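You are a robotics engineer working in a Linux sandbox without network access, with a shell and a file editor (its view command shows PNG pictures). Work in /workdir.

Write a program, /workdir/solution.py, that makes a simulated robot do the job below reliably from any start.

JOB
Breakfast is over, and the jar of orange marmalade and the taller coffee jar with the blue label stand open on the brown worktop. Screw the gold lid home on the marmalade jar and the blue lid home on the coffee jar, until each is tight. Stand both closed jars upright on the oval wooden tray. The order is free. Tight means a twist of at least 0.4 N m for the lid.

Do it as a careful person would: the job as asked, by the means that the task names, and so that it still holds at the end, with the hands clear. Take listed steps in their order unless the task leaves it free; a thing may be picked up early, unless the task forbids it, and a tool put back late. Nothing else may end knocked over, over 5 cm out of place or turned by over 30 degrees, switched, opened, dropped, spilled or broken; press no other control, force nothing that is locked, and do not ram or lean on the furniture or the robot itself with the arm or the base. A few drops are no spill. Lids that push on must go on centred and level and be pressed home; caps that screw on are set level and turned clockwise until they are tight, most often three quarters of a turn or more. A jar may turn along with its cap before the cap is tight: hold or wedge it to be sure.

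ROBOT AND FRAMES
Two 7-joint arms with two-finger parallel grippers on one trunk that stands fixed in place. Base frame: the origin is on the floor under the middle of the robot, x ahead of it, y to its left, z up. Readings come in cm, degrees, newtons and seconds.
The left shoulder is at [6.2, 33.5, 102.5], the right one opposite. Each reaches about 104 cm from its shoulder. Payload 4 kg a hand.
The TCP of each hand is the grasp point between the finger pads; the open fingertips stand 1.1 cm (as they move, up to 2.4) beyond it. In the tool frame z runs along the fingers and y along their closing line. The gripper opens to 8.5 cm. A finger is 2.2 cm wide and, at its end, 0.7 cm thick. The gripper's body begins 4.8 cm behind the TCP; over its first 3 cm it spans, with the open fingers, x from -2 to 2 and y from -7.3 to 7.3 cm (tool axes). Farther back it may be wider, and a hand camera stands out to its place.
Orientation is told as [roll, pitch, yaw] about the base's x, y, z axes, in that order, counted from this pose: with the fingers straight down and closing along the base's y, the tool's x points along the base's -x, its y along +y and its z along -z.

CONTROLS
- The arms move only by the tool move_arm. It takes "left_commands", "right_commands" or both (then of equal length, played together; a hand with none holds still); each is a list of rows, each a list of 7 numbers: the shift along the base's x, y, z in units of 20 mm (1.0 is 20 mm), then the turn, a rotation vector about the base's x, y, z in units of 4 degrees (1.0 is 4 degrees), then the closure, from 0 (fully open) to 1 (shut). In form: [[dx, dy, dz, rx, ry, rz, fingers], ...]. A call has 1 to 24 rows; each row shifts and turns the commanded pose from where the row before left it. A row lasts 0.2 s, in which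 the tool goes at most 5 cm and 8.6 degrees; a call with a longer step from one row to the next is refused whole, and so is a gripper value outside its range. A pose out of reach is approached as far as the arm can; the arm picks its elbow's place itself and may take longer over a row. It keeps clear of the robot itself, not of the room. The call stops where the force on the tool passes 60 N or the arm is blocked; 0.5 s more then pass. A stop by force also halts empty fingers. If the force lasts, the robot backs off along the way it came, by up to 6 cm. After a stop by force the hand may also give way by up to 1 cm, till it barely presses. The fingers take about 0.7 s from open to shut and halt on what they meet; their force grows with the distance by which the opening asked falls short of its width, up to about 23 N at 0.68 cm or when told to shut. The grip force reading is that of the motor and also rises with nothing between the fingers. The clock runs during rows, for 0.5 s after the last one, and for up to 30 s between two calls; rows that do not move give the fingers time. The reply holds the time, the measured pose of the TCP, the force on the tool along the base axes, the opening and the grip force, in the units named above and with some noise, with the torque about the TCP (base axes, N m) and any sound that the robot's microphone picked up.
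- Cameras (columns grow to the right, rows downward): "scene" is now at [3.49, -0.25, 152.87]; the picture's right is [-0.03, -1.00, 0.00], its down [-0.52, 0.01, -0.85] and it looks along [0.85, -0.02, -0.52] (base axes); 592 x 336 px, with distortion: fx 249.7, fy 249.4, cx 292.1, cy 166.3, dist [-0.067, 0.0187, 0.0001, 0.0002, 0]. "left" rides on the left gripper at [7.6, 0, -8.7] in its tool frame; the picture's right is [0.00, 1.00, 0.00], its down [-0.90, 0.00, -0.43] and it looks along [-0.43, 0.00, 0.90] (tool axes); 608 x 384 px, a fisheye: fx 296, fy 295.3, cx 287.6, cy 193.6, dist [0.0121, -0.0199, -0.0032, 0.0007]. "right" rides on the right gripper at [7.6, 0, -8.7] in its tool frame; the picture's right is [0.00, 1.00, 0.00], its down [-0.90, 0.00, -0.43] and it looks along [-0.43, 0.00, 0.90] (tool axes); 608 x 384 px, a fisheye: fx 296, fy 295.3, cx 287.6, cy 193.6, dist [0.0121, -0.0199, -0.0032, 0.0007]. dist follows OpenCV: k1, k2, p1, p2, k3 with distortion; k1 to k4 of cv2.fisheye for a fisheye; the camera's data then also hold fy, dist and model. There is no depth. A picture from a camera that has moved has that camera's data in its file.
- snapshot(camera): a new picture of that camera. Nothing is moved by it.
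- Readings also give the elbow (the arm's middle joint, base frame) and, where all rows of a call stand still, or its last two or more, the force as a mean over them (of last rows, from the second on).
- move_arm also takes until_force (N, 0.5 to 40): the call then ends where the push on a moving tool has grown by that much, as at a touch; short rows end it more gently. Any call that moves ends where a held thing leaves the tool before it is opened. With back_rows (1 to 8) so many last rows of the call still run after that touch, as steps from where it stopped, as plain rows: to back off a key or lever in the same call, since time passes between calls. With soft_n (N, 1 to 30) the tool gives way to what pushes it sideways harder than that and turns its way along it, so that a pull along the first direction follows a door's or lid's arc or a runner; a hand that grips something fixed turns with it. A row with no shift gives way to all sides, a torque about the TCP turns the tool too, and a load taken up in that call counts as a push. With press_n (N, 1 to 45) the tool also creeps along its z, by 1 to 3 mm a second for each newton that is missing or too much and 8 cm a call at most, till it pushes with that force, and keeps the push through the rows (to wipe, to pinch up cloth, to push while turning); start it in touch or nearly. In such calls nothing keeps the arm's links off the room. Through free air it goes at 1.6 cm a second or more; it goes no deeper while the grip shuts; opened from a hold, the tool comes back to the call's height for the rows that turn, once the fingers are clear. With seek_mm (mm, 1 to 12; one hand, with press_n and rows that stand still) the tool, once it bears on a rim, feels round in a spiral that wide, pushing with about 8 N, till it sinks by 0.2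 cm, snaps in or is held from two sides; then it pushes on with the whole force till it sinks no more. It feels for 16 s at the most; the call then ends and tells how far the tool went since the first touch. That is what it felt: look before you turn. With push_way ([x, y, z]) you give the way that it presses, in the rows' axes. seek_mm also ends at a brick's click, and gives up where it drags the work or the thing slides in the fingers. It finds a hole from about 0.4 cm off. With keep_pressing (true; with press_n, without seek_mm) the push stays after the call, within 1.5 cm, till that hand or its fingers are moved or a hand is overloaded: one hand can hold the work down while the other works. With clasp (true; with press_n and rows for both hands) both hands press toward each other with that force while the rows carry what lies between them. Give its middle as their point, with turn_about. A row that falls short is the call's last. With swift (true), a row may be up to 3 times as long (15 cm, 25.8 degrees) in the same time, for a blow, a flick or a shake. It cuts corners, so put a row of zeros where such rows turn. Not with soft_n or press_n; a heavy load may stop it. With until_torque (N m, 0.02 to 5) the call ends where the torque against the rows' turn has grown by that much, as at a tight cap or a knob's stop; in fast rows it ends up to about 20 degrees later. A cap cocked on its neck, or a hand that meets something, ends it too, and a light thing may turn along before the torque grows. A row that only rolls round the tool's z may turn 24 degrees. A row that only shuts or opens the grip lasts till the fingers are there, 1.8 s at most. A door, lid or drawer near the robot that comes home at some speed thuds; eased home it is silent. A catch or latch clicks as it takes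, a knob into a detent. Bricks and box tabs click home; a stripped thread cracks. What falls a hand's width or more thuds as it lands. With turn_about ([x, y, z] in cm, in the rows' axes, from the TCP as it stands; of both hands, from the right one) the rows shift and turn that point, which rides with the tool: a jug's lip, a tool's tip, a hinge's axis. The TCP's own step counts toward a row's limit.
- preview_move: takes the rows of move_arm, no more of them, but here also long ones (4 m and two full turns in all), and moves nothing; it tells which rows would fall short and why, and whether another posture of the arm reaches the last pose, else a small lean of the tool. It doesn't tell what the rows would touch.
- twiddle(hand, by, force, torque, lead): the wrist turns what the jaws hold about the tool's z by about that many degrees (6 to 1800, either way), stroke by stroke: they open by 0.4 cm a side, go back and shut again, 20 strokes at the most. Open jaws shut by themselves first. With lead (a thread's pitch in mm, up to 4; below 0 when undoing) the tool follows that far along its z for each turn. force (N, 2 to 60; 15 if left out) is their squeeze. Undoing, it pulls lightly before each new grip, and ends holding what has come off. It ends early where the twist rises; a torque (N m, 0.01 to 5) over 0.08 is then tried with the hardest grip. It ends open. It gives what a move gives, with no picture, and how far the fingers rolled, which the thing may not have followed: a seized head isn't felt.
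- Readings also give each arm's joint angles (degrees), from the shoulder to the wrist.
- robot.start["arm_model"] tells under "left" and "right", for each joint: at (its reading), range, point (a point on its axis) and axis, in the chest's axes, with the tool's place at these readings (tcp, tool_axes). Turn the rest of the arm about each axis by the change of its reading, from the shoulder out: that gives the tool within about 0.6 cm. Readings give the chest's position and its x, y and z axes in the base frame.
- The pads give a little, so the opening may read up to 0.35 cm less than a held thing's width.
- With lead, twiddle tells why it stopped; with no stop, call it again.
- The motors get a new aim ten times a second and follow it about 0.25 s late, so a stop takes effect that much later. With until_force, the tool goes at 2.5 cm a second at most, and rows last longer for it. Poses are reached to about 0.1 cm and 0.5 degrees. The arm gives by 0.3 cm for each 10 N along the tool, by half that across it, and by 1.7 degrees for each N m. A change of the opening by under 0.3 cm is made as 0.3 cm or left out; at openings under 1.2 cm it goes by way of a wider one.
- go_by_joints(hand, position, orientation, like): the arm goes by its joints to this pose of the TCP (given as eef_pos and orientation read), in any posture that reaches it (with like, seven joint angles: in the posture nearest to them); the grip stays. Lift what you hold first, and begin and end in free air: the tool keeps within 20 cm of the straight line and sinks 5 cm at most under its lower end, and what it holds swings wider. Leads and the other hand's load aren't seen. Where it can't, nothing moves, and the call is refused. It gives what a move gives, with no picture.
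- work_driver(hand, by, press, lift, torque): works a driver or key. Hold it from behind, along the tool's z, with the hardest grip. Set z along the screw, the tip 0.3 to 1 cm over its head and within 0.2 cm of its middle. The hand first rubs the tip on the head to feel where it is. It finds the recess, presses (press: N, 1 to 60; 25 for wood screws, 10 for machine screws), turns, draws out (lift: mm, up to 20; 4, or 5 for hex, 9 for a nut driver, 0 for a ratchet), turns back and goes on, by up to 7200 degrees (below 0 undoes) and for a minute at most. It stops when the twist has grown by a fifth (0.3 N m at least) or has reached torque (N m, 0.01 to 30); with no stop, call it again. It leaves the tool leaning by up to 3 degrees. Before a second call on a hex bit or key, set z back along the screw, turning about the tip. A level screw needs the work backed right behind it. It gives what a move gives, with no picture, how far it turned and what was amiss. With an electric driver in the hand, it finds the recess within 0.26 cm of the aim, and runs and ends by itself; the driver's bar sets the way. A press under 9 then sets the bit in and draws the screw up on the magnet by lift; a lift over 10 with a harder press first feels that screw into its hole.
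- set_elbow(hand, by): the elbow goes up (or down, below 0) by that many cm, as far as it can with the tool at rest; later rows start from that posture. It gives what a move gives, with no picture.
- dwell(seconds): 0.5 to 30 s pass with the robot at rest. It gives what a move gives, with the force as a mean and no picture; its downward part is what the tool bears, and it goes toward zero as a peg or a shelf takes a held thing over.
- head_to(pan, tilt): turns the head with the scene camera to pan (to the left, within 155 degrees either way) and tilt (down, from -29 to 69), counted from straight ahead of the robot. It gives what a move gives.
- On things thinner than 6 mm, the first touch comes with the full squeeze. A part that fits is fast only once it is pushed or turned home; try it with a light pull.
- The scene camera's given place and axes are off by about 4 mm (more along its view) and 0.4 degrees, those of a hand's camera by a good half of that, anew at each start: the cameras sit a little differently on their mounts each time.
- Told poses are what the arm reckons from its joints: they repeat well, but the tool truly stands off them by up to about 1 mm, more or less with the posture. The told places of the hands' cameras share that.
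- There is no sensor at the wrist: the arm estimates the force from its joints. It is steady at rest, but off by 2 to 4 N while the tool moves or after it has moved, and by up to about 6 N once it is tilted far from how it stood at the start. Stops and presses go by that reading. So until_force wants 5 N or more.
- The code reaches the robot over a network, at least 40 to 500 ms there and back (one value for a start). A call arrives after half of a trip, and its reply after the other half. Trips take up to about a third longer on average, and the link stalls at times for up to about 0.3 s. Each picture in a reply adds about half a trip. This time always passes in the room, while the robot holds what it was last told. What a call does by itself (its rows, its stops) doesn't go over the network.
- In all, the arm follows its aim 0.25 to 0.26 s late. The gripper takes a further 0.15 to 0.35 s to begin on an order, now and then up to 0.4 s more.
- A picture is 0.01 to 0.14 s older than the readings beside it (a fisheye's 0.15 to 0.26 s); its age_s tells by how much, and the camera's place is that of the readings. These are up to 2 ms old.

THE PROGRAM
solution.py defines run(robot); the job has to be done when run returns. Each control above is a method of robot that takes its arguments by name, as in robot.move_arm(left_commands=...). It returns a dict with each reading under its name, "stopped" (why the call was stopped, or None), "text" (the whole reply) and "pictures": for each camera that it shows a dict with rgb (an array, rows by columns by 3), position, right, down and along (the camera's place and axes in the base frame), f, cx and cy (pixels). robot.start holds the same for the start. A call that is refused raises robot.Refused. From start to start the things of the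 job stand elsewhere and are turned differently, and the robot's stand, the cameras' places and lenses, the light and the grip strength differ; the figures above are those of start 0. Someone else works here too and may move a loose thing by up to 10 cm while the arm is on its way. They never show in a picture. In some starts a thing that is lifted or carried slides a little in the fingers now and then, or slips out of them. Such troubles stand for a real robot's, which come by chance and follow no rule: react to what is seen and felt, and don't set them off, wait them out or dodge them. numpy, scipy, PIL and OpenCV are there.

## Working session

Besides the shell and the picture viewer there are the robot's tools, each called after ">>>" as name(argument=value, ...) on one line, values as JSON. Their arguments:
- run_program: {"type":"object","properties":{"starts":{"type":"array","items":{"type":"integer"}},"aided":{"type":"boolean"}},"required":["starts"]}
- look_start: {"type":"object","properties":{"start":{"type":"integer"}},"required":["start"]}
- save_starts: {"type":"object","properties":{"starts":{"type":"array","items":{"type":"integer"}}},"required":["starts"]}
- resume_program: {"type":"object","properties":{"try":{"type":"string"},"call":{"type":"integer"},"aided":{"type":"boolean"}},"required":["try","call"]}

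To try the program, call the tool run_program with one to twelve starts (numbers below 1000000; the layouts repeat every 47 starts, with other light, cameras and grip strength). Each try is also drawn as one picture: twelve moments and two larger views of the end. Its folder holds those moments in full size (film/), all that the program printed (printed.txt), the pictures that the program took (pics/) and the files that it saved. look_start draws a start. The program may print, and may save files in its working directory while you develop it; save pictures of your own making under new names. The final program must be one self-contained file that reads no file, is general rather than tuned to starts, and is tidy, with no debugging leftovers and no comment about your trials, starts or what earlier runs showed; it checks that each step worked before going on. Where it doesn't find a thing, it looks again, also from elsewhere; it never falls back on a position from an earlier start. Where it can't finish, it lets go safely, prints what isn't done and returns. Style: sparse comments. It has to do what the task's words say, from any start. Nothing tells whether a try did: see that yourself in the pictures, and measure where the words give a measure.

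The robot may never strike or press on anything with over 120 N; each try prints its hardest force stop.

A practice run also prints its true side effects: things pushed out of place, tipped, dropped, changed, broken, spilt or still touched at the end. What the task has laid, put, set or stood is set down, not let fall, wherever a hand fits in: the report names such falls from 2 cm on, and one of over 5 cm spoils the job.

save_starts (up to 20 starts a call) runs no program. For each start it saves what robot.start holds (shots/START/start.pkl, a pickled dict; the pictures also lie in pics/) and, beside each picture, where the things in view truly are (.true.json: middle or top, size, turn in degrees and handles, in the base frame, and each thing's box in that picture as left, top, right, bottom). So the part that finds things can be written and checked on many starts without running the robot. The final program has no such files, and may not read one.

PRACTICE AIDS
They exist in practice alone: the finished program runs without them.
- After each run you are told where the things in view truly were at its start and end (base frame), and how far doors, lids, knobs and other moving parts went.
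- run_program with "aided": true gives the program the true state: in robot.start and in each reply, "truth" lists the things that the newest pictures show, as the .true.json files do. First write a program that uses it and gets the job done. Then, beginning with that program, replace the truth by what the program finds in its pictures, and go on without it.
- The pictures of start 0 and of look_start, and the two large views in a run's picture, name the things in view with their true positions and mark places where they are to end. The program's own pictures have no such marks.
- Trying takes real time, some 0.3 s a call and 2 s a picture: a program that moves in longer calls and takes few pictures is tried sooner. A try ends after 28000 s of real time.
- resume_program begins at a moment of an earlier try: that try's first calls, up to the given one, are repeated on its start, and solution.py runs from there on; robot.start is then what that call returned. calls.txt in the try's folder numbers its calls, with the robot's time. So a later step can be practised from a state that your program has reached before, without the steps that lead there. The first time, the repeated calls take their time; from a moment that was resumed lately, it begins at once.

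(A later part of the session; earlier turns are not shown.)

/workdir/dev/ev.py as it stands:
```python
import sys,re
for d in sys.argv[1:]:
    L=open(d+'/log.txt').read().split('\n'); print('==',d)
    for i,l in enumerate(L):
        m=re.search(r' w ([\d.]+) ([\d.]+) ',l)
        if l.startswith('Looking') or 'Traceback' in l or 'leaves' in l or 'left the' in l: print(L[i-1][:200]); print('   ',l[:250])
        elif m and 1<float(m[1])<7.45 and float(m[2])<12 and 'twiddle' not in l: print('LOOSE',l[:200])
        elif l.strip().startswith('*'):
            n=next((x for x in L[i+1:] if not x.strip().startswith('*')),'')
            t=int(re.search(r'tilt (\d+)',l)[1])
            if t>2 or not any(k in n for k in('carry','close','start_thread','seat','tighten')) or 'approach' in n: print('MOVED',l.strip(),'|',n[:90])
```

```bash
cd /workdir; ls; ls dev src; cat src/p1_world.py; cat dev/truth_eyes.py; cat dev/log.py; cat dev/build_aided.sh; cat dev/data.py; cat dev/cam.py
```

```text
dev
pics
runs
shots
solution.py
src
start0
dev:
base.py
build_aided.sh
cam.py
data.py
e1.py
e2.py
e3.py
e4.py
e5.py
e6.py
e7.py
e8.py
e9.py
ev.py
ik_emul.py
log.py
m.png
m0.png
m1.png
mont.py
mont2.py
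moved.py
plan_test.py
summ.py
t_capture.py
truth_eyes.py

src:
p1_world.py
p3_plan.py
p4_act.py
"""Screw the lids on the marmalade and coffee jars and stand both on the tray.

The left hand takes a jar from the side, brings it within the right hand's
reach and holds it there; the right hand screws the lid on from above.

Lengths are in cm and angles in degrees. A place on the worktop is a complex
number x + iy. A pose is [x, y, z, heading, lean]: the fingers lean from
straight down towards the heading, with the hand camera on that side.
"""
import contextlib
import itertools

import cv2
import numpy as np
from scipy.optimize import least_squares
from scipy.spatial.transform import Rotation

TOP = 84.8                 # height of the worktop
SAFE = 107.5               # TCP height at which a hand passes over the jars
SHOULDER = {'left': 6.2 + 33.5j, 'right': 6.2 - 33.5j}
SHOULDER_Z = 102.5
ARM = 72.8                 # shoulder to wrist, elbow slightly bent
HAND = 30.95               # wrist to TCP
LIFT_REACH = 90.0          # farther out an arm can only slide a jar
CAMERA_OUT = 7.5           # hand camera's distance from the tool axis
HOLD_Z, HOLD_LEAN = 6.0, 89.0
LOW_LIFT, HIGH_LIFT = 1.2, 2.0   # carrying height over the worktop, and over what is crossed


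class Trouble(Exception):
    """A step did not go as planned."""


def unit(degrees):
    return np.exp(1j * np.radians(degrees))


def place_of(pose):
    return pose[..., 0] + 1j * pose[..., 1]


def pose_at(place, z, heading, lean):
    parts = np.broadcast_arrays(np.real(place), np.imag(place), z, heading, lean)
    return np.stack(parts, -1).astype(float)


def bearing(hand, place):
    return np.degrees(np.angle(place - SHOULDER[hand]))


def grid(xs, ys):
    return np.add.outer(xs, 1j * np.asarray(ys))


def tool_axes(pose):
    turn = Rotation.from_euler('ZY', [pose[3], -pose[4]], degrees=True)
    return turn.as_matrix() * [1, -1, -1]


def backed(pose, distance):
    """The pose drawn back along the fingers."""
    lean = np.radians(pose[..., 4])
    place = place_of(pose) - distance * np.sin(lean) * unit(pose[..., 3])
    return pose_at(place, pose[..., 2] + distance * np.cos(lean), pose[..., 3], pose[..., 4])


class Round:
    """An upright cylinder on the worktop."""

    def __init__(self, name, radius, height, at=None):
        self.name, self.radius, self.height, self.at = name, radius, height, at
        self.floor = 0.0

    @property
    def top(self):
        return self.floor + self.height

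    def gap(self, place):
        return abs(place - self.at) - self.radius


class Lid(Round):
    leans = (0.0, 12.0, 24.0, 36.0)
    look_back, stand_off = 6.0, 2.0

    def __init__(self, name, radius, height, grip, travel):
        super().__init__(name, radius, height)
        self.width, self.grip = 2 * radius, grip
        self.travel = travel       # how far it sinks from the jar's rim until tight

    def grip_z(self, lean):
        lean = np.radians(lean)
        return self.grip - 1.9 * (1 - np.cos(lean)) + 1.1 * np.sin(lean)


class Jar(Round):
    look_back, stand_off = 11.0, 6.0

    def __init__(self, name, radius, height, width, grip, lean, lid):
        super().__init__(name, radius, height)
        self.width, self.grip, self.leans, self.lid = width, grip, (lean,), lid
        self.closed = False

    @property
    def top(self):
        return self.floor + self.height + 0.4 * self.closed

    def grip_z(self, lean):
        return self.grip


class Tray:
    name = 'tray'
    half, corner = 16.8 + 12.2j, 9.5
    top, inside = 1.7, 0.6
    at, way = None, 0.0

    def gap(self, place):
        local = (place - self.at) / unit(self.way)
        u = abs(local.real) - self.half.real + self.corner
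        v = abs(local.imag) - self.half.imag + self.corner
        outer = np.hypot(np.maximum(u, 0), np.maximum(v, 0))
        return outer + np.minimum(np.maximum(u, v), 0) - self.corner


class Worktop:
    """What stands where."""
    depth = 41.0

    def __init__(self):
        gold = Lid('gold lid', 3.05, 1.4, 2.25, 1.05)
        blue = Lid('blue lid', 3.27, 2.6, 2.6, 2.2)
        self.jars = [Jar('marmalade jar', 3.6, 10.3, 7.12, 5.7, 72.0, gold),
                     Jar('coffee jar', 4.0, 16.3, 7.45, 6.4, 77.0, blue)]
        self.tray = Tray()
        self.front = self.side = None
        self.cramped = False       # things may be carried over the lids

    @property
    def open_jars(self):
        return [jar for jar in self.jars if not jar.closed]

    @property
    def things(self):
        return [self.tray, *self.jars, *(jar.lid for jar in self.open_jars)]

    def others(self, thing):
        return [other for other in self.things if other is not thing]

    def margin(self, place):
        """Distance from the nearest edge."""
        x = np.real(place) - self.front
        return np.minimum(np.minimum(x, self.depth - x), np.imag(place) - self.side)

    def served(self, jar):
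        return jar.closed and self.tray.gap(jar.at) < -jar.radius - 1.0

class Eyes:
    def __init__(s, body, top, arms): s.body, s.top, s.arms = body, top, arms; s.known={}
    def take(s,*cams):
        for c in cams: s.body.call('snapshot',camera=c)
        return []
    def sync(s,only=None):
        k=LOG['known']; out=0
        for t in s.top.things:
            if t.name in k and (only is None or t is only):
                p=complex(*k[t.name]['centre'][:2])
                if t.at is not None: out=max(out,abs(p-t.at))
                t.at=p
                if t is s.top.tray: t.way=k[t.name]['yaw']+90
        if s.top.front is None and 'blue lid' in k:
            p=s.top.jars[1].lid.at; s.top.front=p.real-8; s.top.side=p.imag-12.8
        return out
    def survey(s,views):
        s.sync(); return all(t.at is not None for t in s.top.things)
    def watch(s,arm):
        s.take(arm.name,'scene')
        if s.sync()>1.5: raise Trouble('something has moved')
    def aim(s,arm,thing):
        s.take(arm.name); s.sync(thing)
    def carried(s,arm,thing): s.take(arm.name)
    def held(s,lid): s.take('right')
    def centre(s,thing):
        s.take('right'); s.sync(thing)
        return thing.at+complex(*RNG.normal(0,.05,2))
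RNG=np.random.default_rng(1)

# ---- dev logging
import pickle, sys, inspect
LOG={'known':{},'shots':[],'n':0}
_f=open('log.txt','w')
_print=print
def dprint(*a): _print(*a,file=_f,flush=True)
def print(*a): _print(LOG['n'],*a); dprint(*a)
def _name(t):
    n=t['name']
    if n=='lid' and 'size' in t: return 'blue lid' if t['size'][2]>2 else 'gold lid'
    return {'orange marmalade jar':'marmalade jar','coffee jar':'coffee jar','oval wooden tray':'tray','salt shaker':'salt'}.get(n)
_call=Body.call
def _logged(s,control,**k):
    o=_call(s,control,**k); LOG['n']+=1; st=s.state
    stack=[f.function for f in inspect.stack()[1:9] if f.function not in('play','_logged','work','run','take','<listcomp>','next_step','<module>','_run_code','_run_module_as_main','main')]
    tag='<'.join(stack[:3])
    for t in o.get('truth') or []:
        n=_name(t)
        if n and 'size' in t:
            old=LOG['known'].get(n); LOG['known'][n]=t
            if old and (np.linalg.norm(np.subtract(old['centre'],t['centre']))>.25 or abs(old['tilt']-t['tilt'])>1 or ('tighten' in tag and old['yaw']!=t['yaw'])): dprint(f'        * {n} {old["centre"]} -> {t["centre"]} tilt {t["tilt"]} yaw {t["yaw"]}')
    if control=='snapshot':
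        c=k['camera']; pic=o['pictures'][c]; top=LOG['job'].top
        LOG['shots'].append({'n':LOG['n'],'cam':c,'tag':tag,'pic':{a:b for a,b in pic.items() if a!='rgb'},'truth':{_name(t):t for t in o.get('truth') or [] if _name(t) and 'size' in t},'known':dict(LOG['known']),
            'state':{a:b for a,b in st.items() if a not in('pictures','text','truth','arm_model')},'closed':[j.closed for j in top.jars],'at':{t.name:t.at for t in top.things}})
        pickle.dump(LOG['shots'],open('shots.pkl','wb'))
        dprint(f"{LOG['n']:3d} {st['time']:6.1f} snap {c} {tag}")
    else:
        h='left' if 'left_commands' in k or k.get('hand')=='left' else 'right'
        a=getattr(LOG['job'],h); f=lambda v,d=1:' '.join(f'{x:.{d}f}' for x in v)
        ex=[l for l in o['text'].split('\n') if l.strip() and not any(l.startswith(x) for x in('time','left_','right_','chest','head pan','truth')) and 'joints allow' not in l]
        dprint(f"{LOG['n']:3d} {st['time']:6.1f} {h[0].upper()} {control[:7]} {tag} | {f(a.pose[:3],2)} {f(a.pose[3:])} F {f(st[h+'_contact_force'])} Tz {st['right_torque'][2]} {st['left_torque'][2]} w {st[h+'_grip_width']} {st[h+'_grip_force']} q {f(st[h+'_joint angles'],0)} E {f(st[h+'_elbow'],0)}", *[e[:90] for e in ex])
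    return o
Body.call=_logged
_init=Job.__init__
def _init2(s,robot): LOG['job']=s; _init(s,robot)
Job.__init__=_init2
cd /workdir; cat src/p1_world.py dev/truth_eyes.py src/p3_plan.py src/p4_act.py dev/log.py $@ > solution.py; python -c "import ast;ast.parse(open('solution.py').read())"
import glob,pickle,cv2,numpy as np,os
def load(run):
    d=run if os.path.isdir(run) else '/workdir/runs/'+run
    S=pickle.load(open(d+'/shots.pkl','rb')); F=[f for f in sorted(glob.glob(d+'/pics/*.png')) if not os.path.basename(f).startswith('000')]
    assert len(S)==len(F),(d,len(S),len(F))
    for i,(s,f) in enumerate(zip(S,F)):
        assert s['cam'] in f
        s['file']=f; s['i']=i; s['run']=os.path.basename(d)
    return S
def pic(s):
    return dict(s['pic'],rgb=cv2.imread(s['file'])[...,::-1].copy())
def sheet(ims,cols,sc=1,out='/workdir/dev/m.png',size=None):
    L=[]
    for im,t in ims:
        w,h=size or (608,384)
        im=cv2.resize(np.ascontiguousarray(im),(int(w*sc),int(h*sc)),interpolation=cv2.INTER_CUBIC if w*sc>=im.shape[1] else cv2.INTER_AREA)
        if im.ndim==2: im=np.dstack([im]*3)
        cv2.putText(im,t,(3,13),0,.45,(0,0,0),3); cv2.putText(im,t,(3,13),0,.45,(255,255,0)); L.append(im)
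    while len(L)%cols: L.append(L[0]*0)
    cv2.imwrite(out,np.vstack([np.hstack(L[r:r+cols]) for r in range(0,len(L),cols)])[...,::-1])
if __name__=='__main__':
    import sys
    S=load(sys.argv[1]); N=[int(a) for a in sys.argv[4:]]
    sheet([(pic(s)['rgb'],f"{s['n']} {s['cam']} {s['tag']}") for s in S if s['n'] in N],int(sys.argv[2]),float(sys.argv[3]))
import numpy as np, cv2, pickle
def project(pic,P):
    d=np.asarray(P,float)-pic['position']
    x,y,z=d@pic['right'],d@pic['down'],d@pic['along']
    k=pic['dist']
    if pic['model']=='fisheye':
        r=np.hypot(x,y)+1e-9; t=np.arctan2(r,z); t2=t*t
        s=t*(1+t2*(k[0]+t2*(k[1]+t2*(k[2]+t2*k[3]))))/r
        u,v=x*s,y*s
    else:
        z=np.maximum(z,1e-3); a,b=x/z,y/z; r2=a*a+b*b; s=1+r2*(k[0]+r2*(k[1]+r2*k[4]))
        u=a*s+2*k[2]*a*b+k[3]*(r2+2*a*a); v=b*s+k[2]*(r2+2*b*b)+2*k[3]*a*b
    return np.stack([pic['cx']+pic['f']*u,pic['cy']+pic['fy']*v],-1)
def rays(pic,uv):
    K=np.array([[pic['f'],0,pic['cx']],[0,pic['fy'],pic['cy']],[0,0,1]])
    uv=np.asarray(uv,float).reshape(-1,1,2)
    und=cv2.fisheye.undistortPoints if pic['model']=='fisheye' else cv2.undistortPoints
    n=und(uv,K,np.array(pic['dist'],float)).reshape(-1,2)
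    d=n[:,:1]*pic['right']+n[:,1:]*pic['down']+pic['along']
    return d/np.linalg.norm(d,axis=1)[:,None]
def on_plane(pic,uv,z):
    d=rays(pic,uv); return pic['position']+d*((z-pic['position'][2])/d[:,2])[:,None]
def tri(obs):
    A=np.zeros((3,3));b=np.zeros(3)
    for pic,uv in obs:
        d=rays(pic,uv)[0]; M=np.eye(3)-np.outer(d,d); A+=M; b+=M@pic['position']
    return np.linalg.solve(A,b)
def load(n): return pickle.load(open(n,'rb'))['pic']
def ortho(pic,x0,x1,y0,y1,z,res):
    X,Y=np.meshgrid(np.arange(x1,x0,-res),np.arange(y1,y0,-res),indexing='ij')
    uv=project(pic,np.stack([X,Y,np.full_like(X,z)],-1)).astype(np.float32)
    return cv2.remap(pic['rgb'],uv[...,0],uv[...,1],cv2.INTER_LINEAR)
```

```bash
cd /workdir; cat src/p4_act.py
```

```text
# ---------------------------------------------------------------- acting

class Body:
    """The robot and its latest readings."""

    def __init__(self, robot):
        self.robot, self.state, self.model = robot, robot.start, robot.start['arm_model']

    def call(self, control, **arguments):
        try:
            reply = getattr(self.robot, control)(**arguments)
        except self.robot.Refused as refusal:
            raise Trouble(f'{control} was refused: {refusal}') from None
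        if 'left_eef_pos' in reply:
            self.state = reply
        return reply


class Arm:
    def __init__(self, body, name):
        self.body, self.name = body, name
        self.mirror = 1 if name == 'right' else -1
        self.closure = 0.0
        self.goal = None           # the pose last asked for
        self.elbow_limit = SHOULDER[name].imag - 1.0 if name == 'right' else None

    def read(self, key):
        return np.array(self.body.state[f'{self.name}_{key}'])

    @property
    def axes(self):
        return Rotation.from_euler('xyz', self.read('orientation'), degrees=True).as_matrix() * [-1, 1, -1]

    @property
    def pose(self):
        position, (_, y, z) = self.read('eef_pos'), self.axes.T
        expected = bearing(self.name, place_of(position)) + self.mirror * self.read('joint angles')[6]
        heading = expected + np.degrees(np.angle(1j * place_of(y) / unit(expected)))
        lean = np.degrees(np.arctan2((place_of(z) / unit(heading)).real, -z[2]))
        return np.array([*position, heading, lean])

    def rows(self, poses, step, turn=7.0, start=None):
        last, axes, rows = self.pose, self.axes, []
        if start is None and self.goal is not None and np.linalg.norm((self.goal - last)[:3]) > 0.2:
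            start = self.goal
        if start is not None:
            last, axes = start, tool_axes(start)
        for pose in poses:
            change = pose - last
            count = max(np.linalg.norm(change[:3]) / step, np.linalg.norm(change[3:]) / turn, 1)
            for point in np.linspace(last, pose, int(np.ceil(count)) + 1)[1:]:
                spin = Rotation.from_matrix(tool_axes(point) @ axes.T).as_rotvec(degrees=True)
                rows.append([*(point - last)[:3] / 2, *spin / 4, self.closure])
                last, axes = point, tool_axes(point)
        return rows

    def elbow_path(self, rows):
        """The elbow's y after each row, the joints moving as little as they can."""
        model, angles, path = self.body.model[self.name], self.read('joint angles'), []
        for motion in np.repeat(np.array(rows)[:, :6] * np.repeat([2, np.radians(4)], 3) / 3, 3, 0):
            turn, shift, points, axes = np.eye(3), np.zeros(3), [], []
            for point, axis, change in zip(model['point'], model['axis'], angles - model['at']):
                points.append(turn @ point + shift)
                axes.append(turn @ axis)
                spin = Rotation.from_rotvec(axes[-1] * change, degrees=True).as_matrix()
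                turn, shift = spin @ turn, spin @ (shift - points[-1]) + points[-1]
            jacobian = np.hstack([np.cross(axes, turn @ model['tcp'] + shift - points), axes]).T
            angles = angles + np.degrees(np.linalg.lstsq(jacobian, motion, rcond=None)[0])
            path.append(points[3][1])
        return np.array(path[2::3])

    def safe_rows(self, rows):
        """How many of the rows can run before the right elbow nears the door frame."""
        if self.elbow_limit is None:
            return len(rows)
        path = self.elbow_path(rows)
        return int(np.cumprod(path > min(self.elbow_limit, self.read('elbow')[1] - 0.3)).sum())

    def play(self, rows, goal=None, **options):
        """Run rows; returns why they were stopped, if they were."""
        self.goal = None
        while rows:
            count = self.safe_rows(rows[:24])
            if not count:
                self.body.call('set_elbow', hand=self.name, by=10)
                count = self.safe_rows(rows[:24])
            if not count:
                raise Trouble(f'the {self.name} elbow has no room')
            commands = {f'{self.name}_commands': np.array(rows[:count], float).tolist()}
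            stopped = self.body.call('move_arm', **commands, **options)['stopped']
            if stopped:
                return stopped
            rows = rows[count:]
        self.goal = goal
        return None

    def still(self, count=1):
        return [[0, 0, 0, 0, 0, 0, self.closure]] * count

    def arrive(self, rows, goal, within=1.0, **options):
        stopped = self.play(rows + self.still(), goal, **options)
        if stopped or np.linalg.norm((self.pose - goal)[:3]) > within:
            raise Trouble(f'the {self.name} hand did not arrive ({stopped or "it fell short"})')

    def move(self, *poses, step=4.0, turn=7.0, **options):
        self.arrive(self.rows(poses, step, turn), poses[-1], **options)

    def lower(self, z, force=7.0, step=0.3):
        """Go straight down to z or until the hand bears on something."""
        pose = self.pose
        pose[2] = z
        return self.play(self.rows([pose], step), pose, until_force=force)

    def grip(self, closure):
        self.closure = closure
        self.play(self.still(), self.goal)
        return self.read('grip_width')

    def holds(self, thing):
        return self.closure > 0 and abs(self.read('grip_width') - thing.width) < 0.45

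    def fold(self, pose):
        """Go by the joints to a pose, with the elbow up and a little inward."""
        base = self.mirror * bearing(self.name, place_of(pose)) + TUCK
        like = [base, 20, TUCK, 130, 0, -45, 0] if pose[4] > 60 else [base, 5, TUCK, 80, 0, 60, 0]
        self.goal = None
        orientation = Rotation.from_matrix(tool_axes(pose) * [-1, 1, -1]).as_euler('xyz', degrees=True)
        reply = self.body.call('go_by_joints', hand=self.name, position=pose[:3].tolist(),
                               orientation=orientation.tolist(), like=[float(q) for q in like])
        if reply['stopped']:
            raise Trouble(f'the {self.name} arm did not arrive ({reply["stopped"]})')

    def withdraw(self, distance):
        """Open, draw the fingers back and rise."""
        if self.closure or self.read('grip_width') < 8.3:
            self.grip(0.0)
        back = backed(self.pose, distance)
        self.move(within_reach(self.name, back), step=2.5, within=3.0)
        self.move(overhead(self.name, back), within=3.0)


TUCK = 22.0
LEFT_REST = np.array([65.0, 23.0, 110.0, -20.0, 76.0])
RIGHT_REST = np.array([57.0, -22.0, 124.0, 16.0, 36.0])
RIGHT_LEVEL = np.array([63.0, -22.0, 110.0, 12.0, 77.0])


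class Job:
    def __init__(self, robot):
        self.body = Body(robot)
        self.left, self.right = Arm(self.body, 'left'), Arm(self.body, 'right')
        self.top = Worktop()
        self.eyes = Eyes(self.body, self.top, (self.left, self.right))

    def rest(self, arm):
        pose = LEFT_REST if arm is self.left else RIGHT_REST
        if arm.pose[2] < SAFE - 1:
            arm.withdraw(11.0 if arm.pose[4] > 60 else 5.0)
        if arm is self.right and arm.pose[4] > 60:
            arm.move(RIGHT_LEVEL)
            arm.fold(pose)
        elif abs(arm.pose - pose).max() > 2:
            arm.move(pose)
            if abs(arm.read('joint angles')[2] - TUCK) > 15:
                arm.fold(pose)

    def survey(self, thorough):
        """Find everything, from more places if the views from the rest poses aren't enough."""
        views = self.eyes.take('scene', 'left', 'right')
        if not thorough and self.eyes.survey(views):
            return
        for left, right in (((-5, -15, 0, -9, -2), (10, 0, -3, 10, 0)), ((6, -2, 0, -27, 0), (6, 12, -4, -30, 0))):
            for arm, rest, change in ((self.left, LEFT_REST, left), (self.right, RIGHT_REST, right)):
                arm.move(rest + change)
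                views += self.eyes.take(arm.name)
                arm.move(rest)
            if self.eyes.survey(views):
                return
        raise Trouble('not everything was found')

    def approach(self, arm, thing, grip, exact=False):
        """Bring the open hand round a thing, looking again on the way."""
        planned = place_of(grip)
        high, look = way_in(arm.name, thing, grip)
        arm.move(high)
        self.eyes.watch(arm)
        arm.move(look)
        self.eyes.aim(arm, thing)
        if abs(thing.at - planned) > 1.2:
            raise Trouble(f'the {thing.name} is not where it was')
        if not exact or abs(thing.at - planned) > 0.6:
            grip = pose_at(thing.at, *grip[2:])
        arm.move(backed(grip, thing.stand_off), step=2.0)
        arm.move(grip, step=1.0, until_force=12)

    def seize(self, arm, thing):
        width = arm.grip(1.0)
        if not arm.holds(thing):
            raise Trouble(f'the fingers closed to {width:.1f} cm, not on the {thing.name}')

    def carry(self, arm, thing, poses):
        """Take a thing along a route and set it down; the open hand stays round it."""
        self.approach(arm, thing, poses[0])
        self.seize(arm, thing)
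        first = pose_at(thing.at, *poses[1][2:])
        try:
            rows = arm.rows([first], 0.6) + arm.still() + arm.rows(poses[2:-1], 1.6, 4.0, start=first)
            arm.arrive(rows, poses[-2], within=1.5)
            self.eyes.carried(arm, thing)
        finally:
            if arm.holds(thing):
                arm.lower(poses[-1][2] - 0.5)
            thing.at = place_of(arm.pose)
            arm.grip(0.0)
            arm.play(arm.still(5))
        thing.floor = self.top.tray.inside * (self.top.tray.gap(thing.at) < 0)

    def pinpoint(self, thing):
        """Look straight down twice; turning the hand in between cancels the camera's own offset."""
        out, seen = bearing('right', thing.at), []
        headings = sorted((out - 60, out + 60), key=lambda h: abs(h - self.right.pose[3]))
        for heading in headings:
            self.right.move(overhead('right', pose_at(thing.at - CAMERA_OUT * unit(heading), SAFE, heading, 0)))
            seen.append(self.eyes.centre(thing))
        offset = (seen[0] - seen[1]) / (unit(headings[0]) - unit(headings[1]))
        if abs(offset) > 0.7:
            raise Trouble(f'two looks at the {thing.name} disagree')
        thing.at = seen[0] - offset * unit(headings[0])

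    def close(self, jar, poses):
        left, right, lid = self.left, self.right, jar.lid
        grip = lid_grip(self.top, jar, poses[-1])[1]
        if len(poses) > 1:
            self.carry(left, jar, poses)
        else:
            self.approach(left, jar, poses[0])
        hold = hold_pose(left.pose)
        left.move(hold, step=1.0, turn=3.0)
        self.seize(left, jar)
        self.pinpoint(jar)
        if abs(jar.at - place_of(hold)) > 1.0:
            raise Trouble(f'the {jar.name} is not well between the fingers')
        self.pinpoint(lid)
        if abs(lid.at - place_of(grip)) > 1.2:
            raise Trouble(f'the {lid.name} is not where it was')
        grip = pose_at(lid.at, *grip[2:])
        self.approach(right, lid, grip, exact=True)
        self.seize(right, lid)
        self.eyes.held(lid)
        high, look = way_in('right', lid, grip)
        on_rim = pose_at(jar.at, TOP + jar.height + lid.grip, bearing('right', jar.at) + 150, 0)
        above = on_rim + [0, 0, 0.9, 0, 0]
        right.move(backed(grip, lid.stand_off), look, high, overhead('right', above), above, step=2.5)
        self.eyes.held(lid)
        self.seat(lid, on_rim)
        right.play(right.rows([right.pose - [0, 0, 0, 220, 0]], 1.0, 10.0), press_n=6, until_torque=0.5)
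        self.tighten(jar)

    def seat(self, lid, on_rim):
        """Touch down at the likeliest spots in turn until the lid sinks over the neck."""
        right, steps = self.right, np.arange(-0.48, 0.5, 0.03)
        spots = place_of(on_rim) + grid(steps, steps).ravel()
        chance = np.exp(-abs(spots - place_of(on_rim)) / 0.08)
        for _ in range(30):
            spot = spots[((abs(spots[:, None] - spots) < 0.09) @ chance).argmax()]
            right.move(pose_at(spot, on_rim[2] + 0.3, *on_rim[3:]), step=0.4)
            right.lower(on_rim[2] - 0.55, force=5.0, step=0.12)
            if right.pose[2] < on_rim[2] - 0.35:
                right.lower(on_rim[2] - lid.travel, force=6.0)
                return
            chance[abs(spots - place_of(right.pose)) < 0.09] *= 0.1
            right.move(pose_at(spot, on_rim[2] + 0.3, *on_rim[3:]))
        raise Trouble(f'the {lid.name} did not find the neck')

    def twist(self):
        """The twist between lid and jar, as both arms feel it."""
        return (self.right.read('torque')[2] - self.left.read('torque')[2]) / 2

    def tighten(self, jar):
        right = self.right
        for _ in range(3):
            self.body.call('twiddle', hand='right', by=540, force=20, torque=0.7, lead=3)
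            right.grip(0.0)
            if right.read('joint angles')[6] < -100:
                right.move(right.pose + [0, 0, 0, 80, 0])
            right.grip(1.0)
            slack, twist = self.twist(), 0.0
            for _ in range(10):
                right.play([[0, 0, 0, 0, 0, -0.6, 1]] + right.still(2))
                twist = max(twist, self.twist() - slack)
                if twist > 0.7:
                    break
            right.grip(0.0)
            if twist > 0.55:
                jar.closed = True
                return
        raise Trouble(f'the {jar.lid.name} did not get tight')

    def next_step(self):
        hand, thing, poses, closing = plan_step(self.top)
        arm = getattr(self, hand)
        if closing:
            return self.close(thing, poses)
        if arm is self.right and isinstance(thing, Jar):
            arm.fold(RIGHT_LEVEL)
        return self.carry(arm, thing, poses)

    def work(self):
        self.left.fold(LEFT_REST)
        self.right.fold(RIGHT_REST)
        self.body.call('head_to', pan=-3, tilt=40)
        troubles, thorough = 0, True
        for _ in range(24):
            try:
                if troubles == 6:
                    break
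                self.rest(self.right)
                self.rest(self.left)
                self.survey(thorough)
                self.right.elbow_limit = self.top.side - 2.7
                if all(self.top.served(jar) for jar in self.top.jars):
                    return
                self.next_step()
                thorough = False
            except Trouble as trouble:
                print(f'Looking again: {trouble}.')
                troubles, thorough = troubles + 1, True


def run(robot):
    Job(robot).work()
```

```bash
cd /workdir; cat src/p3_plan.py; python dev/ev.py runs/026*
```

```text
# ---------------------------------------------------------------- planning

def hand_outline():
    """Points on the open hand and the wrist, in the tool frame."""
    sections = [(1.1, 5.1, 1.3), (1.3, 5.8, -1.5), (1.5, 6.5, -3), (2, 7.4, -5), (2, 7.4, -7.8),
                (2, 4.5, -4.8), (2, 1.5, -4.8)]
    points = [(a * x, b * y, z) for x, y, z in sections for a in (-1, 1) for b in (-1, 1)]
    for z in (-8.3, -11, -14, -18, -22, -26, -31):
        points += [(p.real, p.imag, z) for p in 5.3 * unit(np.arange(0, 360, 30))]
    points += [(9.8, y, z) for y in (-2.5, 0, 2.5) for z in (-8.3, -12)]
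    points += [(8.5, y, -16) for y in (-4.5, 0, 4.5)]
    return np.array(points, np.float32)


OUTLINE = hand_outline()


def clearance(poses, things):
    """Least gap between the hand and the things; a gap overhead counts double."""
    x, y, z = OUTLINE.T
    lean = np.radians(poses[..., 4:])
    ahead = x * np.cos(lean) + z * np.sin(lean)
    height = poses[..., 2:3] - TOP + x * np.sin(lean) - z * np.cos(lean)
    place = place_of(poses)[..., None] + (ahead + 1j * y) * unit(poses[..., 3:4])
    return np.min([np.maximum(t.gap(place), 2 * (height - t.top)).min(-1) for t in things], 0)


def stretch(hand, poses):
    """Distance from the shoulder to the wrist."""
    wrist = backed(poses, HAND)
    return np.hypot(abs(place_of(wrist) - SHOULDER[hand]), wrist[..., 2] - SHOULDER_Z)


def reachable(hand, poses):
    distance = stretch(hand, poses)
    return (distance > 26) & (distance < np.where(poses[..., 4] > 60, ARM - 2, ARM))


def within_reach(hand, pose, arm=ARM):
    """The pose, drawn in towards the shoulder as far as the arm needs."""
    wrist = backed(pose, HAND)
    out = place_of(wrist) - SHOULDER[hand]
    most = np.sqrt(arm ** 2 - (wrist[..., 2] - SHOULDER_Z) ** 2)
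    place = place_of(pose) - out * np.maximum(1 - most / abs(out), 0)
    return pose_at(place, pose[..., 2], pose[..., 3], pose[..., 4])


def overhead(hand, pose):
    high = pose_at(place_of(pose), np.maximum(pose[..., 2], SAFE), pose[..., 3], pose[..., 4])
    return within_reach(hand, high, ARM - 0.5)


def way_in(hand, thing, grip):
    """The poses on the way to a grip: overhead, then where the camera looks at the thing."""
    look = within_reach(hand, backed(grip, thing.look_back))
    return overhead(hand, look), look


def grip_pose(hand, thing, place, swing, lean, floor=0.0):
    return pose_at(place, TOP + floor + thing.grip_z(lean), bearing(hand, place) + swing, lean)


def hold_pose(pose):
    """The level grip in which the left hand steadies a jar, its camera out of the way."""
    return pose_at(place_of(pose), TOP + HOLD_Z, pose[..., 3], HOLD_LEAN)


def hold_space(pose):
    """The room that the left arm takes in that grip."""
    parts = [(4.5, 7.6, 8.5), (11, 6, 17), (17, 7.5, 17), (24, 8.5, 17), (31, 9, 20), (38, 9, 60)]
    return [Round('left arm', radius, height, place_of(pose) - back * unit(pose[3]))
            for back, radius, height in parts]


def grip_costs(hand, thing, grips, things):
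    """How awkward each grip is to come to; infinite where the hand doesn't fit or reach."""
    high, look = way_in(hand, thing, grips)
    path = np.concatenate([np.linspace(grips, look, 4), np.linspace(look, high, 4)[1:]])
    gap = clearance(path, things).min(0)
    swing = grips[..., 3] - bearing(hand, place_of(grips))
    cost = 3 * np.maximum(3.5 - gap, 0) + abs(swing) / np.where(grips[..., 4] > 0, 8, 60)
    cost += np.maximum(stretch(hand, grips) - ARM + 3, 0)
    fits = (gap > 0.9) & reachable(hand, grips) & (stretch(hand, look) > 26)
    return np.where(fits, cost, np.inf)


def swings(hand, lean):
    """Headings to try, from the bearing; leaning to the left would put the right elbow into the door frame."""
    if lean == 0:
        return np.arange(-150, 151, 15)
    return np.arange(-32, 33 if hand == 'left' else 9, 8)


def best_grips(hand, thing, lean, things, count=1):
    grips = grip_pose(hand, thing, thing.at, swings(hand, lean), lean, thing.floor)
    costs = grip_costs(hand, thing, grips, things)
    return [(costs[i], grips[i]) for i in np.argsort(costs)[:count] if costs[i] < np.inf]


@contextlib.contextmanager
def supposing(thing, **state):
    was = dict(vars(thing))
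    vars(thing).update(state)
    yield
    vars(thing).update(was)


def spread(places, costs, count, apart):
    """Indices of the cheapest places that lie some way apart."""
    chosen = []
    for i in np.argsort(costs):
        if costs[i] == np.inf or len(chosen) == count:
            break
        if all(abs(places[i] - places[k]) >= apart for k in chosen):
            chosen.append(i)
    return chosen


def route(top, hand, thing, start, end):
    """Cost and poses of the best low way on which to carry a thing from one grip to another."""
    a, b, others = place_of(start), place_of(end), top.others(thing)
    steps = np.arange(-14, 15, 3.5)
    bends = grid(steps, steps).ravel()
    near_a, near_b = a + bends, b + bends
    first = np.concatenate([near_a, np.repeat(near_a, len(bends))[::7], near_b])
    second = np.concatenate([near_a, np.tile(near_b, len(bends))[::7], near_b])
    corners = np.stack(np.broadcast_arrays(a, first, second, b), 1)
    lengths = np.cumsum(abs(np.diff(corners, prepend=a)), 1)
    share = np.linspace(0, 1, int(abs(b - a) / 1.5) + 10)
    places = np.array([np.interp(share * s[-1], s, c) for s, c in zip(lengths, corners)])

    lift = np.full(places.shape, LOW_LIFT)
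    gap = np.full(len(places), np.inf)
    for other in others:
        beside = other.gap(places) - thing.radius
        if other is top.tray or (top.cramped and isinstance(other, Lid)):
            lift = np.maximum(lift, other.top + HIGH_LIFT - 0.8 * np.maximum(beside - 1, 0))
        else:
            gap = np.minimum(gap, beside.min(1) + 0.3 * isinstance(other, Lid))
    swing = np.interp(share, [0, 1], [p[3] - bearing(hand, place_of(p)) for p in (start, end)])
    poses = grip_pose(hand, thing, places, swing, start[4], lift)
    reach, margin = abs(places - SHOULDER[hand]), top.margin(places)
    fits = (gap > 0.9) & (margin.min(1) > min(top.margin(a), top.margin(b), 5) - 0.3)
    fits &= reachable(hand, poses).all(1) & ((reach < LIFT_REACH + 1) | (lift == LOW_LIFT)).all(1)
    fits &= reach.max(1) < max(reach[0, 0], LIFT_REACH) + 0.1
    cost = 0.15 * lengths[:, -1] + 2 * lift.mean(1) + np.maximum(8 - margin, 0).mean(1)
    order = np.argsort(cost + 3 * np.maximum(3.5 - gap, 0))
    order = order[fits[order]]
    order = np.append(order[:30], order[30::6])
    if not len(order):
        return np.inf, None
    gap = np.minimum(gap[order], clearance(poses[order], others).min(1))
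    cost = np.where(gap > 0.9, cost[order] + 3 * np.maximum(3.5 - gap, 0), np.inf)
    return cost.min(), [start, *poses[order[cost.argmin()]], end]


def plan_carry(top, hand, thing, ends):
    """The best route to one of the ends, each a cost and a grip; None if there is none."""
    best = np.inf, None
    for end_cost, end in ends:
        for cost, start in best_grips(hand, thing, end[4], top.others(thing), 3):
            if cost + end_cost + 2.4 < best[0]:
                way_cost, poses = route(top, hand, thing, start, end)
                if cost + end_cost + way_cost < best[0]:
                    best = cost + end_cost + way_cost, poses
    return best[1]


def free_grips(top, hand, thing, places, costs, lean, floor=0.0):
    """Grips with which the thing could be set down at the places, and their costs."""
    others = top.others(thing)
    gap = np.min([t.gap(places) for t in others if not (floor and t is top.tray)], 0) - thing.radius
    free = (gap > 0.8) & (abs(places - SHOULDER[hand]) < LIFT_REACH)
    free &= top.margin(places) > thing.radius + 1.4
    costs = (costs + 1.5 * np.maximum(2.5 - gap, 0))[free]
    grips = grip_pose(hand, thing, places[free, None], swings(hand, lean), lean, floor)
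    if not free.any():
        return np.zeros(0), grips.reshape(-1, 5)
    return (costs[:, None] + grip_costs(hand, thing, grips, others)).ravel(), grips.reshape(-1, 5)


def lid_grip(top, jar, hold):
    """Cost and grip to pick the lid from above while the left hand holds its jar."""
    held = Round(jar.name, jar.radius, jar.height, place_of(hold))
    things = [t for t in top.others(jar.lid) if t is not jar] + [held] + hold_space(hold)
    return (best_grips('right', jar.lid, 0.0, things) or [(np.inf, None)])[0]


def work_spots(top, jar):
    """Where the left hand can hold the jar for the right one to put the lid on."""
    if not best_grips('right', jar.lid, 0.0, [t for t in top.others(jar.lid) if t is not jar]):
        return []
    out = jar.radius + 1.5 + np.array([0, 1, 2, 3.5, 5, 7, 9, 12])
    places = np.append(grid(top.front + out, top.side + np.append(out, np.arange(20, 34, 2.5))), jar.at)
    over = pose_at(places, TOP + jar.height + jar.lid.grip + 0.9, 0, 0)
    turning = pose_at(places[:, None], TOP + jar.height + 1, np.arange(0, 360, 20), 0)
    fits = reachable('right', over) & (clearance(turning, top.others(jar)).min(1) > 1)
    places, over = places[fits], over[fits]
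    costs = np.maximum(9 - top.margin(places), 0) + np.maximum(stretch('right', over) - ARM + 2, 0)
    costs, grips = free_grips(top, 'left', jar, places, costs - 20 * (places == jar.at), jar.leans[0])
    costs[clearance(hold_pose(grips), top.others(jar)) < 0.9] = np.inf
    for i in np.flatnonzero(costs < np.inf):
        if jar.lid.gap(place_of(grips[i])) < jar.radius + 2.5:
            costs[i] = np.inf
    spots = []
    for i in np.argsort(costs)[:150]:
        if costs[i] == np.inf or len(spots) == 5:
            break
        if all(abs(place_of(grips[i] - grip)) > 1.9 for _, grip in spots):
            cost = costs[i] + lid_grip(top, jar, grips[i])[0]
            if cost < np.inf:
                spots.append((cost, grips[i]))
    return sorted(spots, key=lambda spot: spot[0])


def plan_closing(top, jar):
    """How many needs are met (a spot, a grip, ways to and from the spot), and the route if all are."""
    spots, grips = work_spots(top, jar), best_grips('left', jar, jar.leans[0], top.others(jar))
    if not (spots and grips):
        return bool(spots) + bool(grips), None
    there = abs(place_of(spots[0][1]) - jar.at) < 0.01
    poses = [spots[0][1]] if there else plan_carry(top, 'left', jar, spots)
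    if poses:
        with supposing(jar, at=place_of(poses[-1]), closed=True):
            if plan_serving(top, jar):
                return 3, poses
    return 2, None


def plan_room(top):
    """A thing to move first so that a jar can be closed: hand, thing and route."""
    before = {jar: plan_closing(top, jar)[0] for jar in top.open_jars}
    places = grid(top.front + np.arange(5.5, 36, 2), top.side + np.arange(5.5, 38, 2)).ravel()
    for jar in sorted(before, key=before.get, reverse=True):
        rest = [t for t in top.things if t not in (top.tray, jar, jar.lid)]
        own = [jar, jar.lid] if work_spots(top, jar) else [jar.lid, jar]
        for thing, hand in itertools.product(own + rest, ('left', 'right')):
            if isinstance(thing, Lid) and hand == 'left':
                continue
            leans = [l for l in thing.leans if best_grips(hand, thing, l, top.others(thing))]
            if not leans:
                continue
            if isinstance(thing, Lid):
                reach = abs(places - SHOULDER['right'])
                costs = np.maximum(reach - 68, 0) + 0.7 * np.maximum(top.side + 26 - places.imag, 0)
                costs[reach > 70.5] = np.inf
            else:
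                costs = 0.7 * np.maximum(abs(places - SHOULDER['left']) - 88, 0)
                costs += sum(np.maximum(10 - j.lid.gap(places), 0) for j in top.open_jars)
            costs += 0.1 * abs(places - thing.at) + np.maximum(7.5 - top.margin(places), 0)
            near = np.argsort(costs)[:120]
            costs, grips = free_grips(top, hand, thing, places[near], costs[near], leans[0])
            for i in spread(place_of(grips), costs, 6, 3.5):
                with supposing(thing, at=place_of(grips[i])):
                    better = plan_closing(top, jar)[0] > before[jar]
                poses = better and plan_carry(top, hand, thing, [(0, grips[i])])
                if poses:
                    return hand, thing, poses
    return None


def plan_serving(top, jar):
    """The route to the tray; the first jar goes to its far end."""
    tray = top.tray
    far = unit(tray.way) * np.sign((unit(tray.way) / unit(30)).real)
    first = not any(top.served(other) for other in top.jars)
    steps = np.arange(-12, 12.1, 1.5)
    places = (tray.at + grid(steps, steps)).ravel()
    places = places[tray.gap(places) < -jar.radius - 3]
    costs = 0.6 * abs(places - tray.at - (6.5 if first else -6) * far)
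    costs += np.maximum(tray.gap(places) + jar.radius + 5, 0)
    costs, grips = free_grips(top, 'left', jar, places, costs, jar.leans[0], tray.inside)
    return plan_carry(top, 'left', jar, [(costs[i], grips[i]) for i in spread(place_of(grips), costs, 5, 2.5)])


def plan_step(top):
    """What to do next: the hand, the thing, its route and whether a lid then goes on."""
    for top.cramped in (False, True):
        for jar in top.jars:
            poses = jar.closed and not top.served(jar) and plan_serving(top, jar)
            if poses:
                return 'left', jar, poses, False
        for jar in top.open_jars:
            poses = plan_closing(top, jar)[1]
            if poses:
                return 'left', jar, poses, True
        move = plan_room(top)
        if move:
            return *move, False
    raise Trouble('there is no room to go on')
== runs/026_start18
== runs/026_start21
== runs/026_start22
== runs/026_start23
== runs/026_start24
MOVED * marmalade jar [64.1, -32.1, 90.0] -> [72.0, -10.1, 90.8] tilt 4 yaw 86.0 | 138  242.7 L move_ar arrive<carry | 72.05 -9.88 91.94 -18.7 71.8 F -1.9 3.1 -2.0 Tz 0.16 -
MOVED * gold lid [64.1, -32.1, 94.8] -> [71.8, -10.0, 95.6] tilt 4 yaw 97.0 | 138  242.7 L move_ar arrive<carry | 72.05 -9.88 91.94 -18.7 71.8 F -1.9 3.1 -2.0 Tz 0.16 -
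MOVED * marmalade jar [72.0, -10.1, 90.8] -> [77.0, 11.2, 92.8] tilt 7 yaw 87.0 | 139  247.1 L move_ar arrive<carry | 76.58 11.51 94.13 -17.8 72.0 F -2.3 2.6 1.0 Tz 0.15 -0
MOVED * gold lid [71.8, -10.0, 95.6] -> [76.5, 11.4, 97.6] tilt 7 yaw 99.0 | 139  247.1 L move_ar arrive<carry | 76.58 11.51 94.13 -17.8 72.0 F -2.3 2.6 1.0 Tz 0.15 -0
MOVED * marmalade jar [77.0, 11.2, 92.8] -> [77.0, 11.1, 90.8] tilt 6 yaw 87.0 | 141  249.8 L move_ar lower<carry | 76.62 11.39 92.13 -17.8 72.1 F -1.1 3.3 2.1 Tz 0.29 -0.
MOVED * gold lid [76.5, 11.4, 97.6] -> [76.5, 11.2, 95.6] tilt 6 yaw 99.0 | 141  249.8 L move_ar lower<carry | 76.62 11.39 92.13 -17.8 72.1 F -1.1 3.3 2.1 Tz 0.29 -0.
== runs/026_start25
== runs/026_start26
== runs/026_start27
MOVED * coffee jar [82.7, -8.3, 93.0] -> [64.4, -6.8, 93.2] tilt 3 yaw -171.0 | 120  276.9 L move_ar arrive<carry<close | 64.36 -6.80 92.34 -34.5 77.0 F 5.5 1.6 -2.2 Tz -
== runs/026_start29
== runs/026_start31
MOVED * gold lid [64.3, -12.0, 96.1] -> [64.3, -12.0, 95.6] tilt 5 yaw 26.0 |  92  164.1 R move_ar lower<seat<close | 64.03 -11.94 97.14 170.6 -0.2 F 0.3 0.1 1.2 Tz -0.
MOVED * gold lid [64.3, -12.0, 95.6] -> [64.2, -12.0, 96.2] tilt 5 yaw 26.0 |  93  165.3 R move_ar arrive<move<seat | 63.94 -11.95 97.69 170.5 -0.2 F 0.7 -1.5 -0.3 Tz -
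MOVED * gold lid [64.1, -12.0, 96.1] -> [64.1, -11.9, 95.3] tilt 6 yaw 26.0 |  95  168.6 R move_ar lower<seat<close | 63.87 -11.91 96.85 170.5 0.3 F 0.5 -0.5 -0.2 Tz -0
MOVED * gold lid [64.1, -11.9, 95.3] -> [64.1, -11.9, 95.1] tilt 3 yaw 25.0 |  96  169.8 R move_ar lower<seat<close | 63.87 -11.89 96.63 170.5 0.1 F -0.9 -0.4 4.6 Tz -0
== runs/026_start33
== runs/026_start34
MOVED * coffee jar [78.1, -28.0, 93.0] -> [69.6, -26.2, 93.3] tilt 3 yaw 178.0 |  40   74.2 L move_ar arrive<carry<close | 69.61 -26.26 92.36 -35.1 76.8 F 0.1 -2.1 -5.2 Tz
MOVED * coffee jar [85.0, -4.7, 96.4] -> [80.1, 21.9, 96.5] tilt 6 yaw -144.0 | 108  210.1 L move_ar arrive<carry | 79.77 21.92 94.87 -8.9 76.6 F -0.5 0.1 -6.9 Tz -0.02 0
MOVED * blue lid [85.2, -4.9, 103.6] -> [80.8, 21.7, 103.6] tilt 6 yaw 112.0 | 108  210.1 L move_ar arrive<carry | 79.77 21.92 94.87 -8.9 76.6 F -0.5 0.1 -6.9 Tz -0.02 0
MOVED * coffee jar [80.1, 21.9, 96.4] -> [80.1, 21.9, 93.8] tilt 6 yaw -145.0 | 110  213.6 L move_ar lower<carry | 79.78 21.93 92.21 -9.1 77.1 F 0.1 0.2 -2.0 Tz -0.01 0.1
MOVED * blue lid [80.8, 21.7, 103.6] -> [80.8, 21.8, 101.0] tilt 6 yaw 112.0 | 110  213.6 L move_ar lower<carry | 79.78 21.93 92.21 -9.1 77.1 F 0.1 0.2 -2.0 Tz -0.01 0.1
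MOVED * marmalade jar [70.3, -25.9, 90.0] -> [75.4, -3.6, 93.3] tilt 3 yaw -39.0 | 227  432.5 L move_ar arrive<carry | 75.43 -3.66 94.22 -23.3 72.2 F 0.2 -0.6 -5.8 Tz -0.06 
MOVED * gold lid [70.3, -25.9, 94.8] -> [75.2, -3.5, 98.1] tilt 3 yaw 121.0 | 227  432.5 L move_ar arrive<carry | 75.43 -3.66 94.22 -23.3 72.2 F 0.2 -0.6 -5.8 Tz -0.06 
MOVED * marmalade jar [75.4, -3.6, 93.3] -> [76.8, 8.6, 93.0] tilt 3 yaw -27.0 | 228  435.6 L move_ar arrive<carry | 76.82 8.54 94.22 -11.8 72.0 F 0.1 -0.8 -6.0 Tz -0.04 0
MOVED * gold lid [75.2, -3.5, 98.1] -> [76.5, 8.6, 97.8] tilt 3 yaw 132.0 | 228  435.6 L move_ar arrive<carry | 76.82 8.54 94.22 -11.8 72.0 F 0.1 -0.8 -6.0 Tz -0.04 0
MOVED * marmalade jar [76.8, 8.6, 93.0] -> [76.8, 8.5, 90.7] tilt 3 yaw -27.0 | 230  439.0 L move_ar lower<carry | 76.80 8.47 91.84 -11.8 71.9 F -0.4 -0.8 -4.1 Tz -0.02 0
MOVED * gold lid [76.5, 8.6, 97.8] -> [76.5, 8.6, 95.5] tilt 3 yaw 132.0 | 230  439.0 L move_ar lower<carry | 76.80 8.47 91.84 -11.8 71.9 F -0.4 -0.8 -4.1 Tz -0.02 0
```

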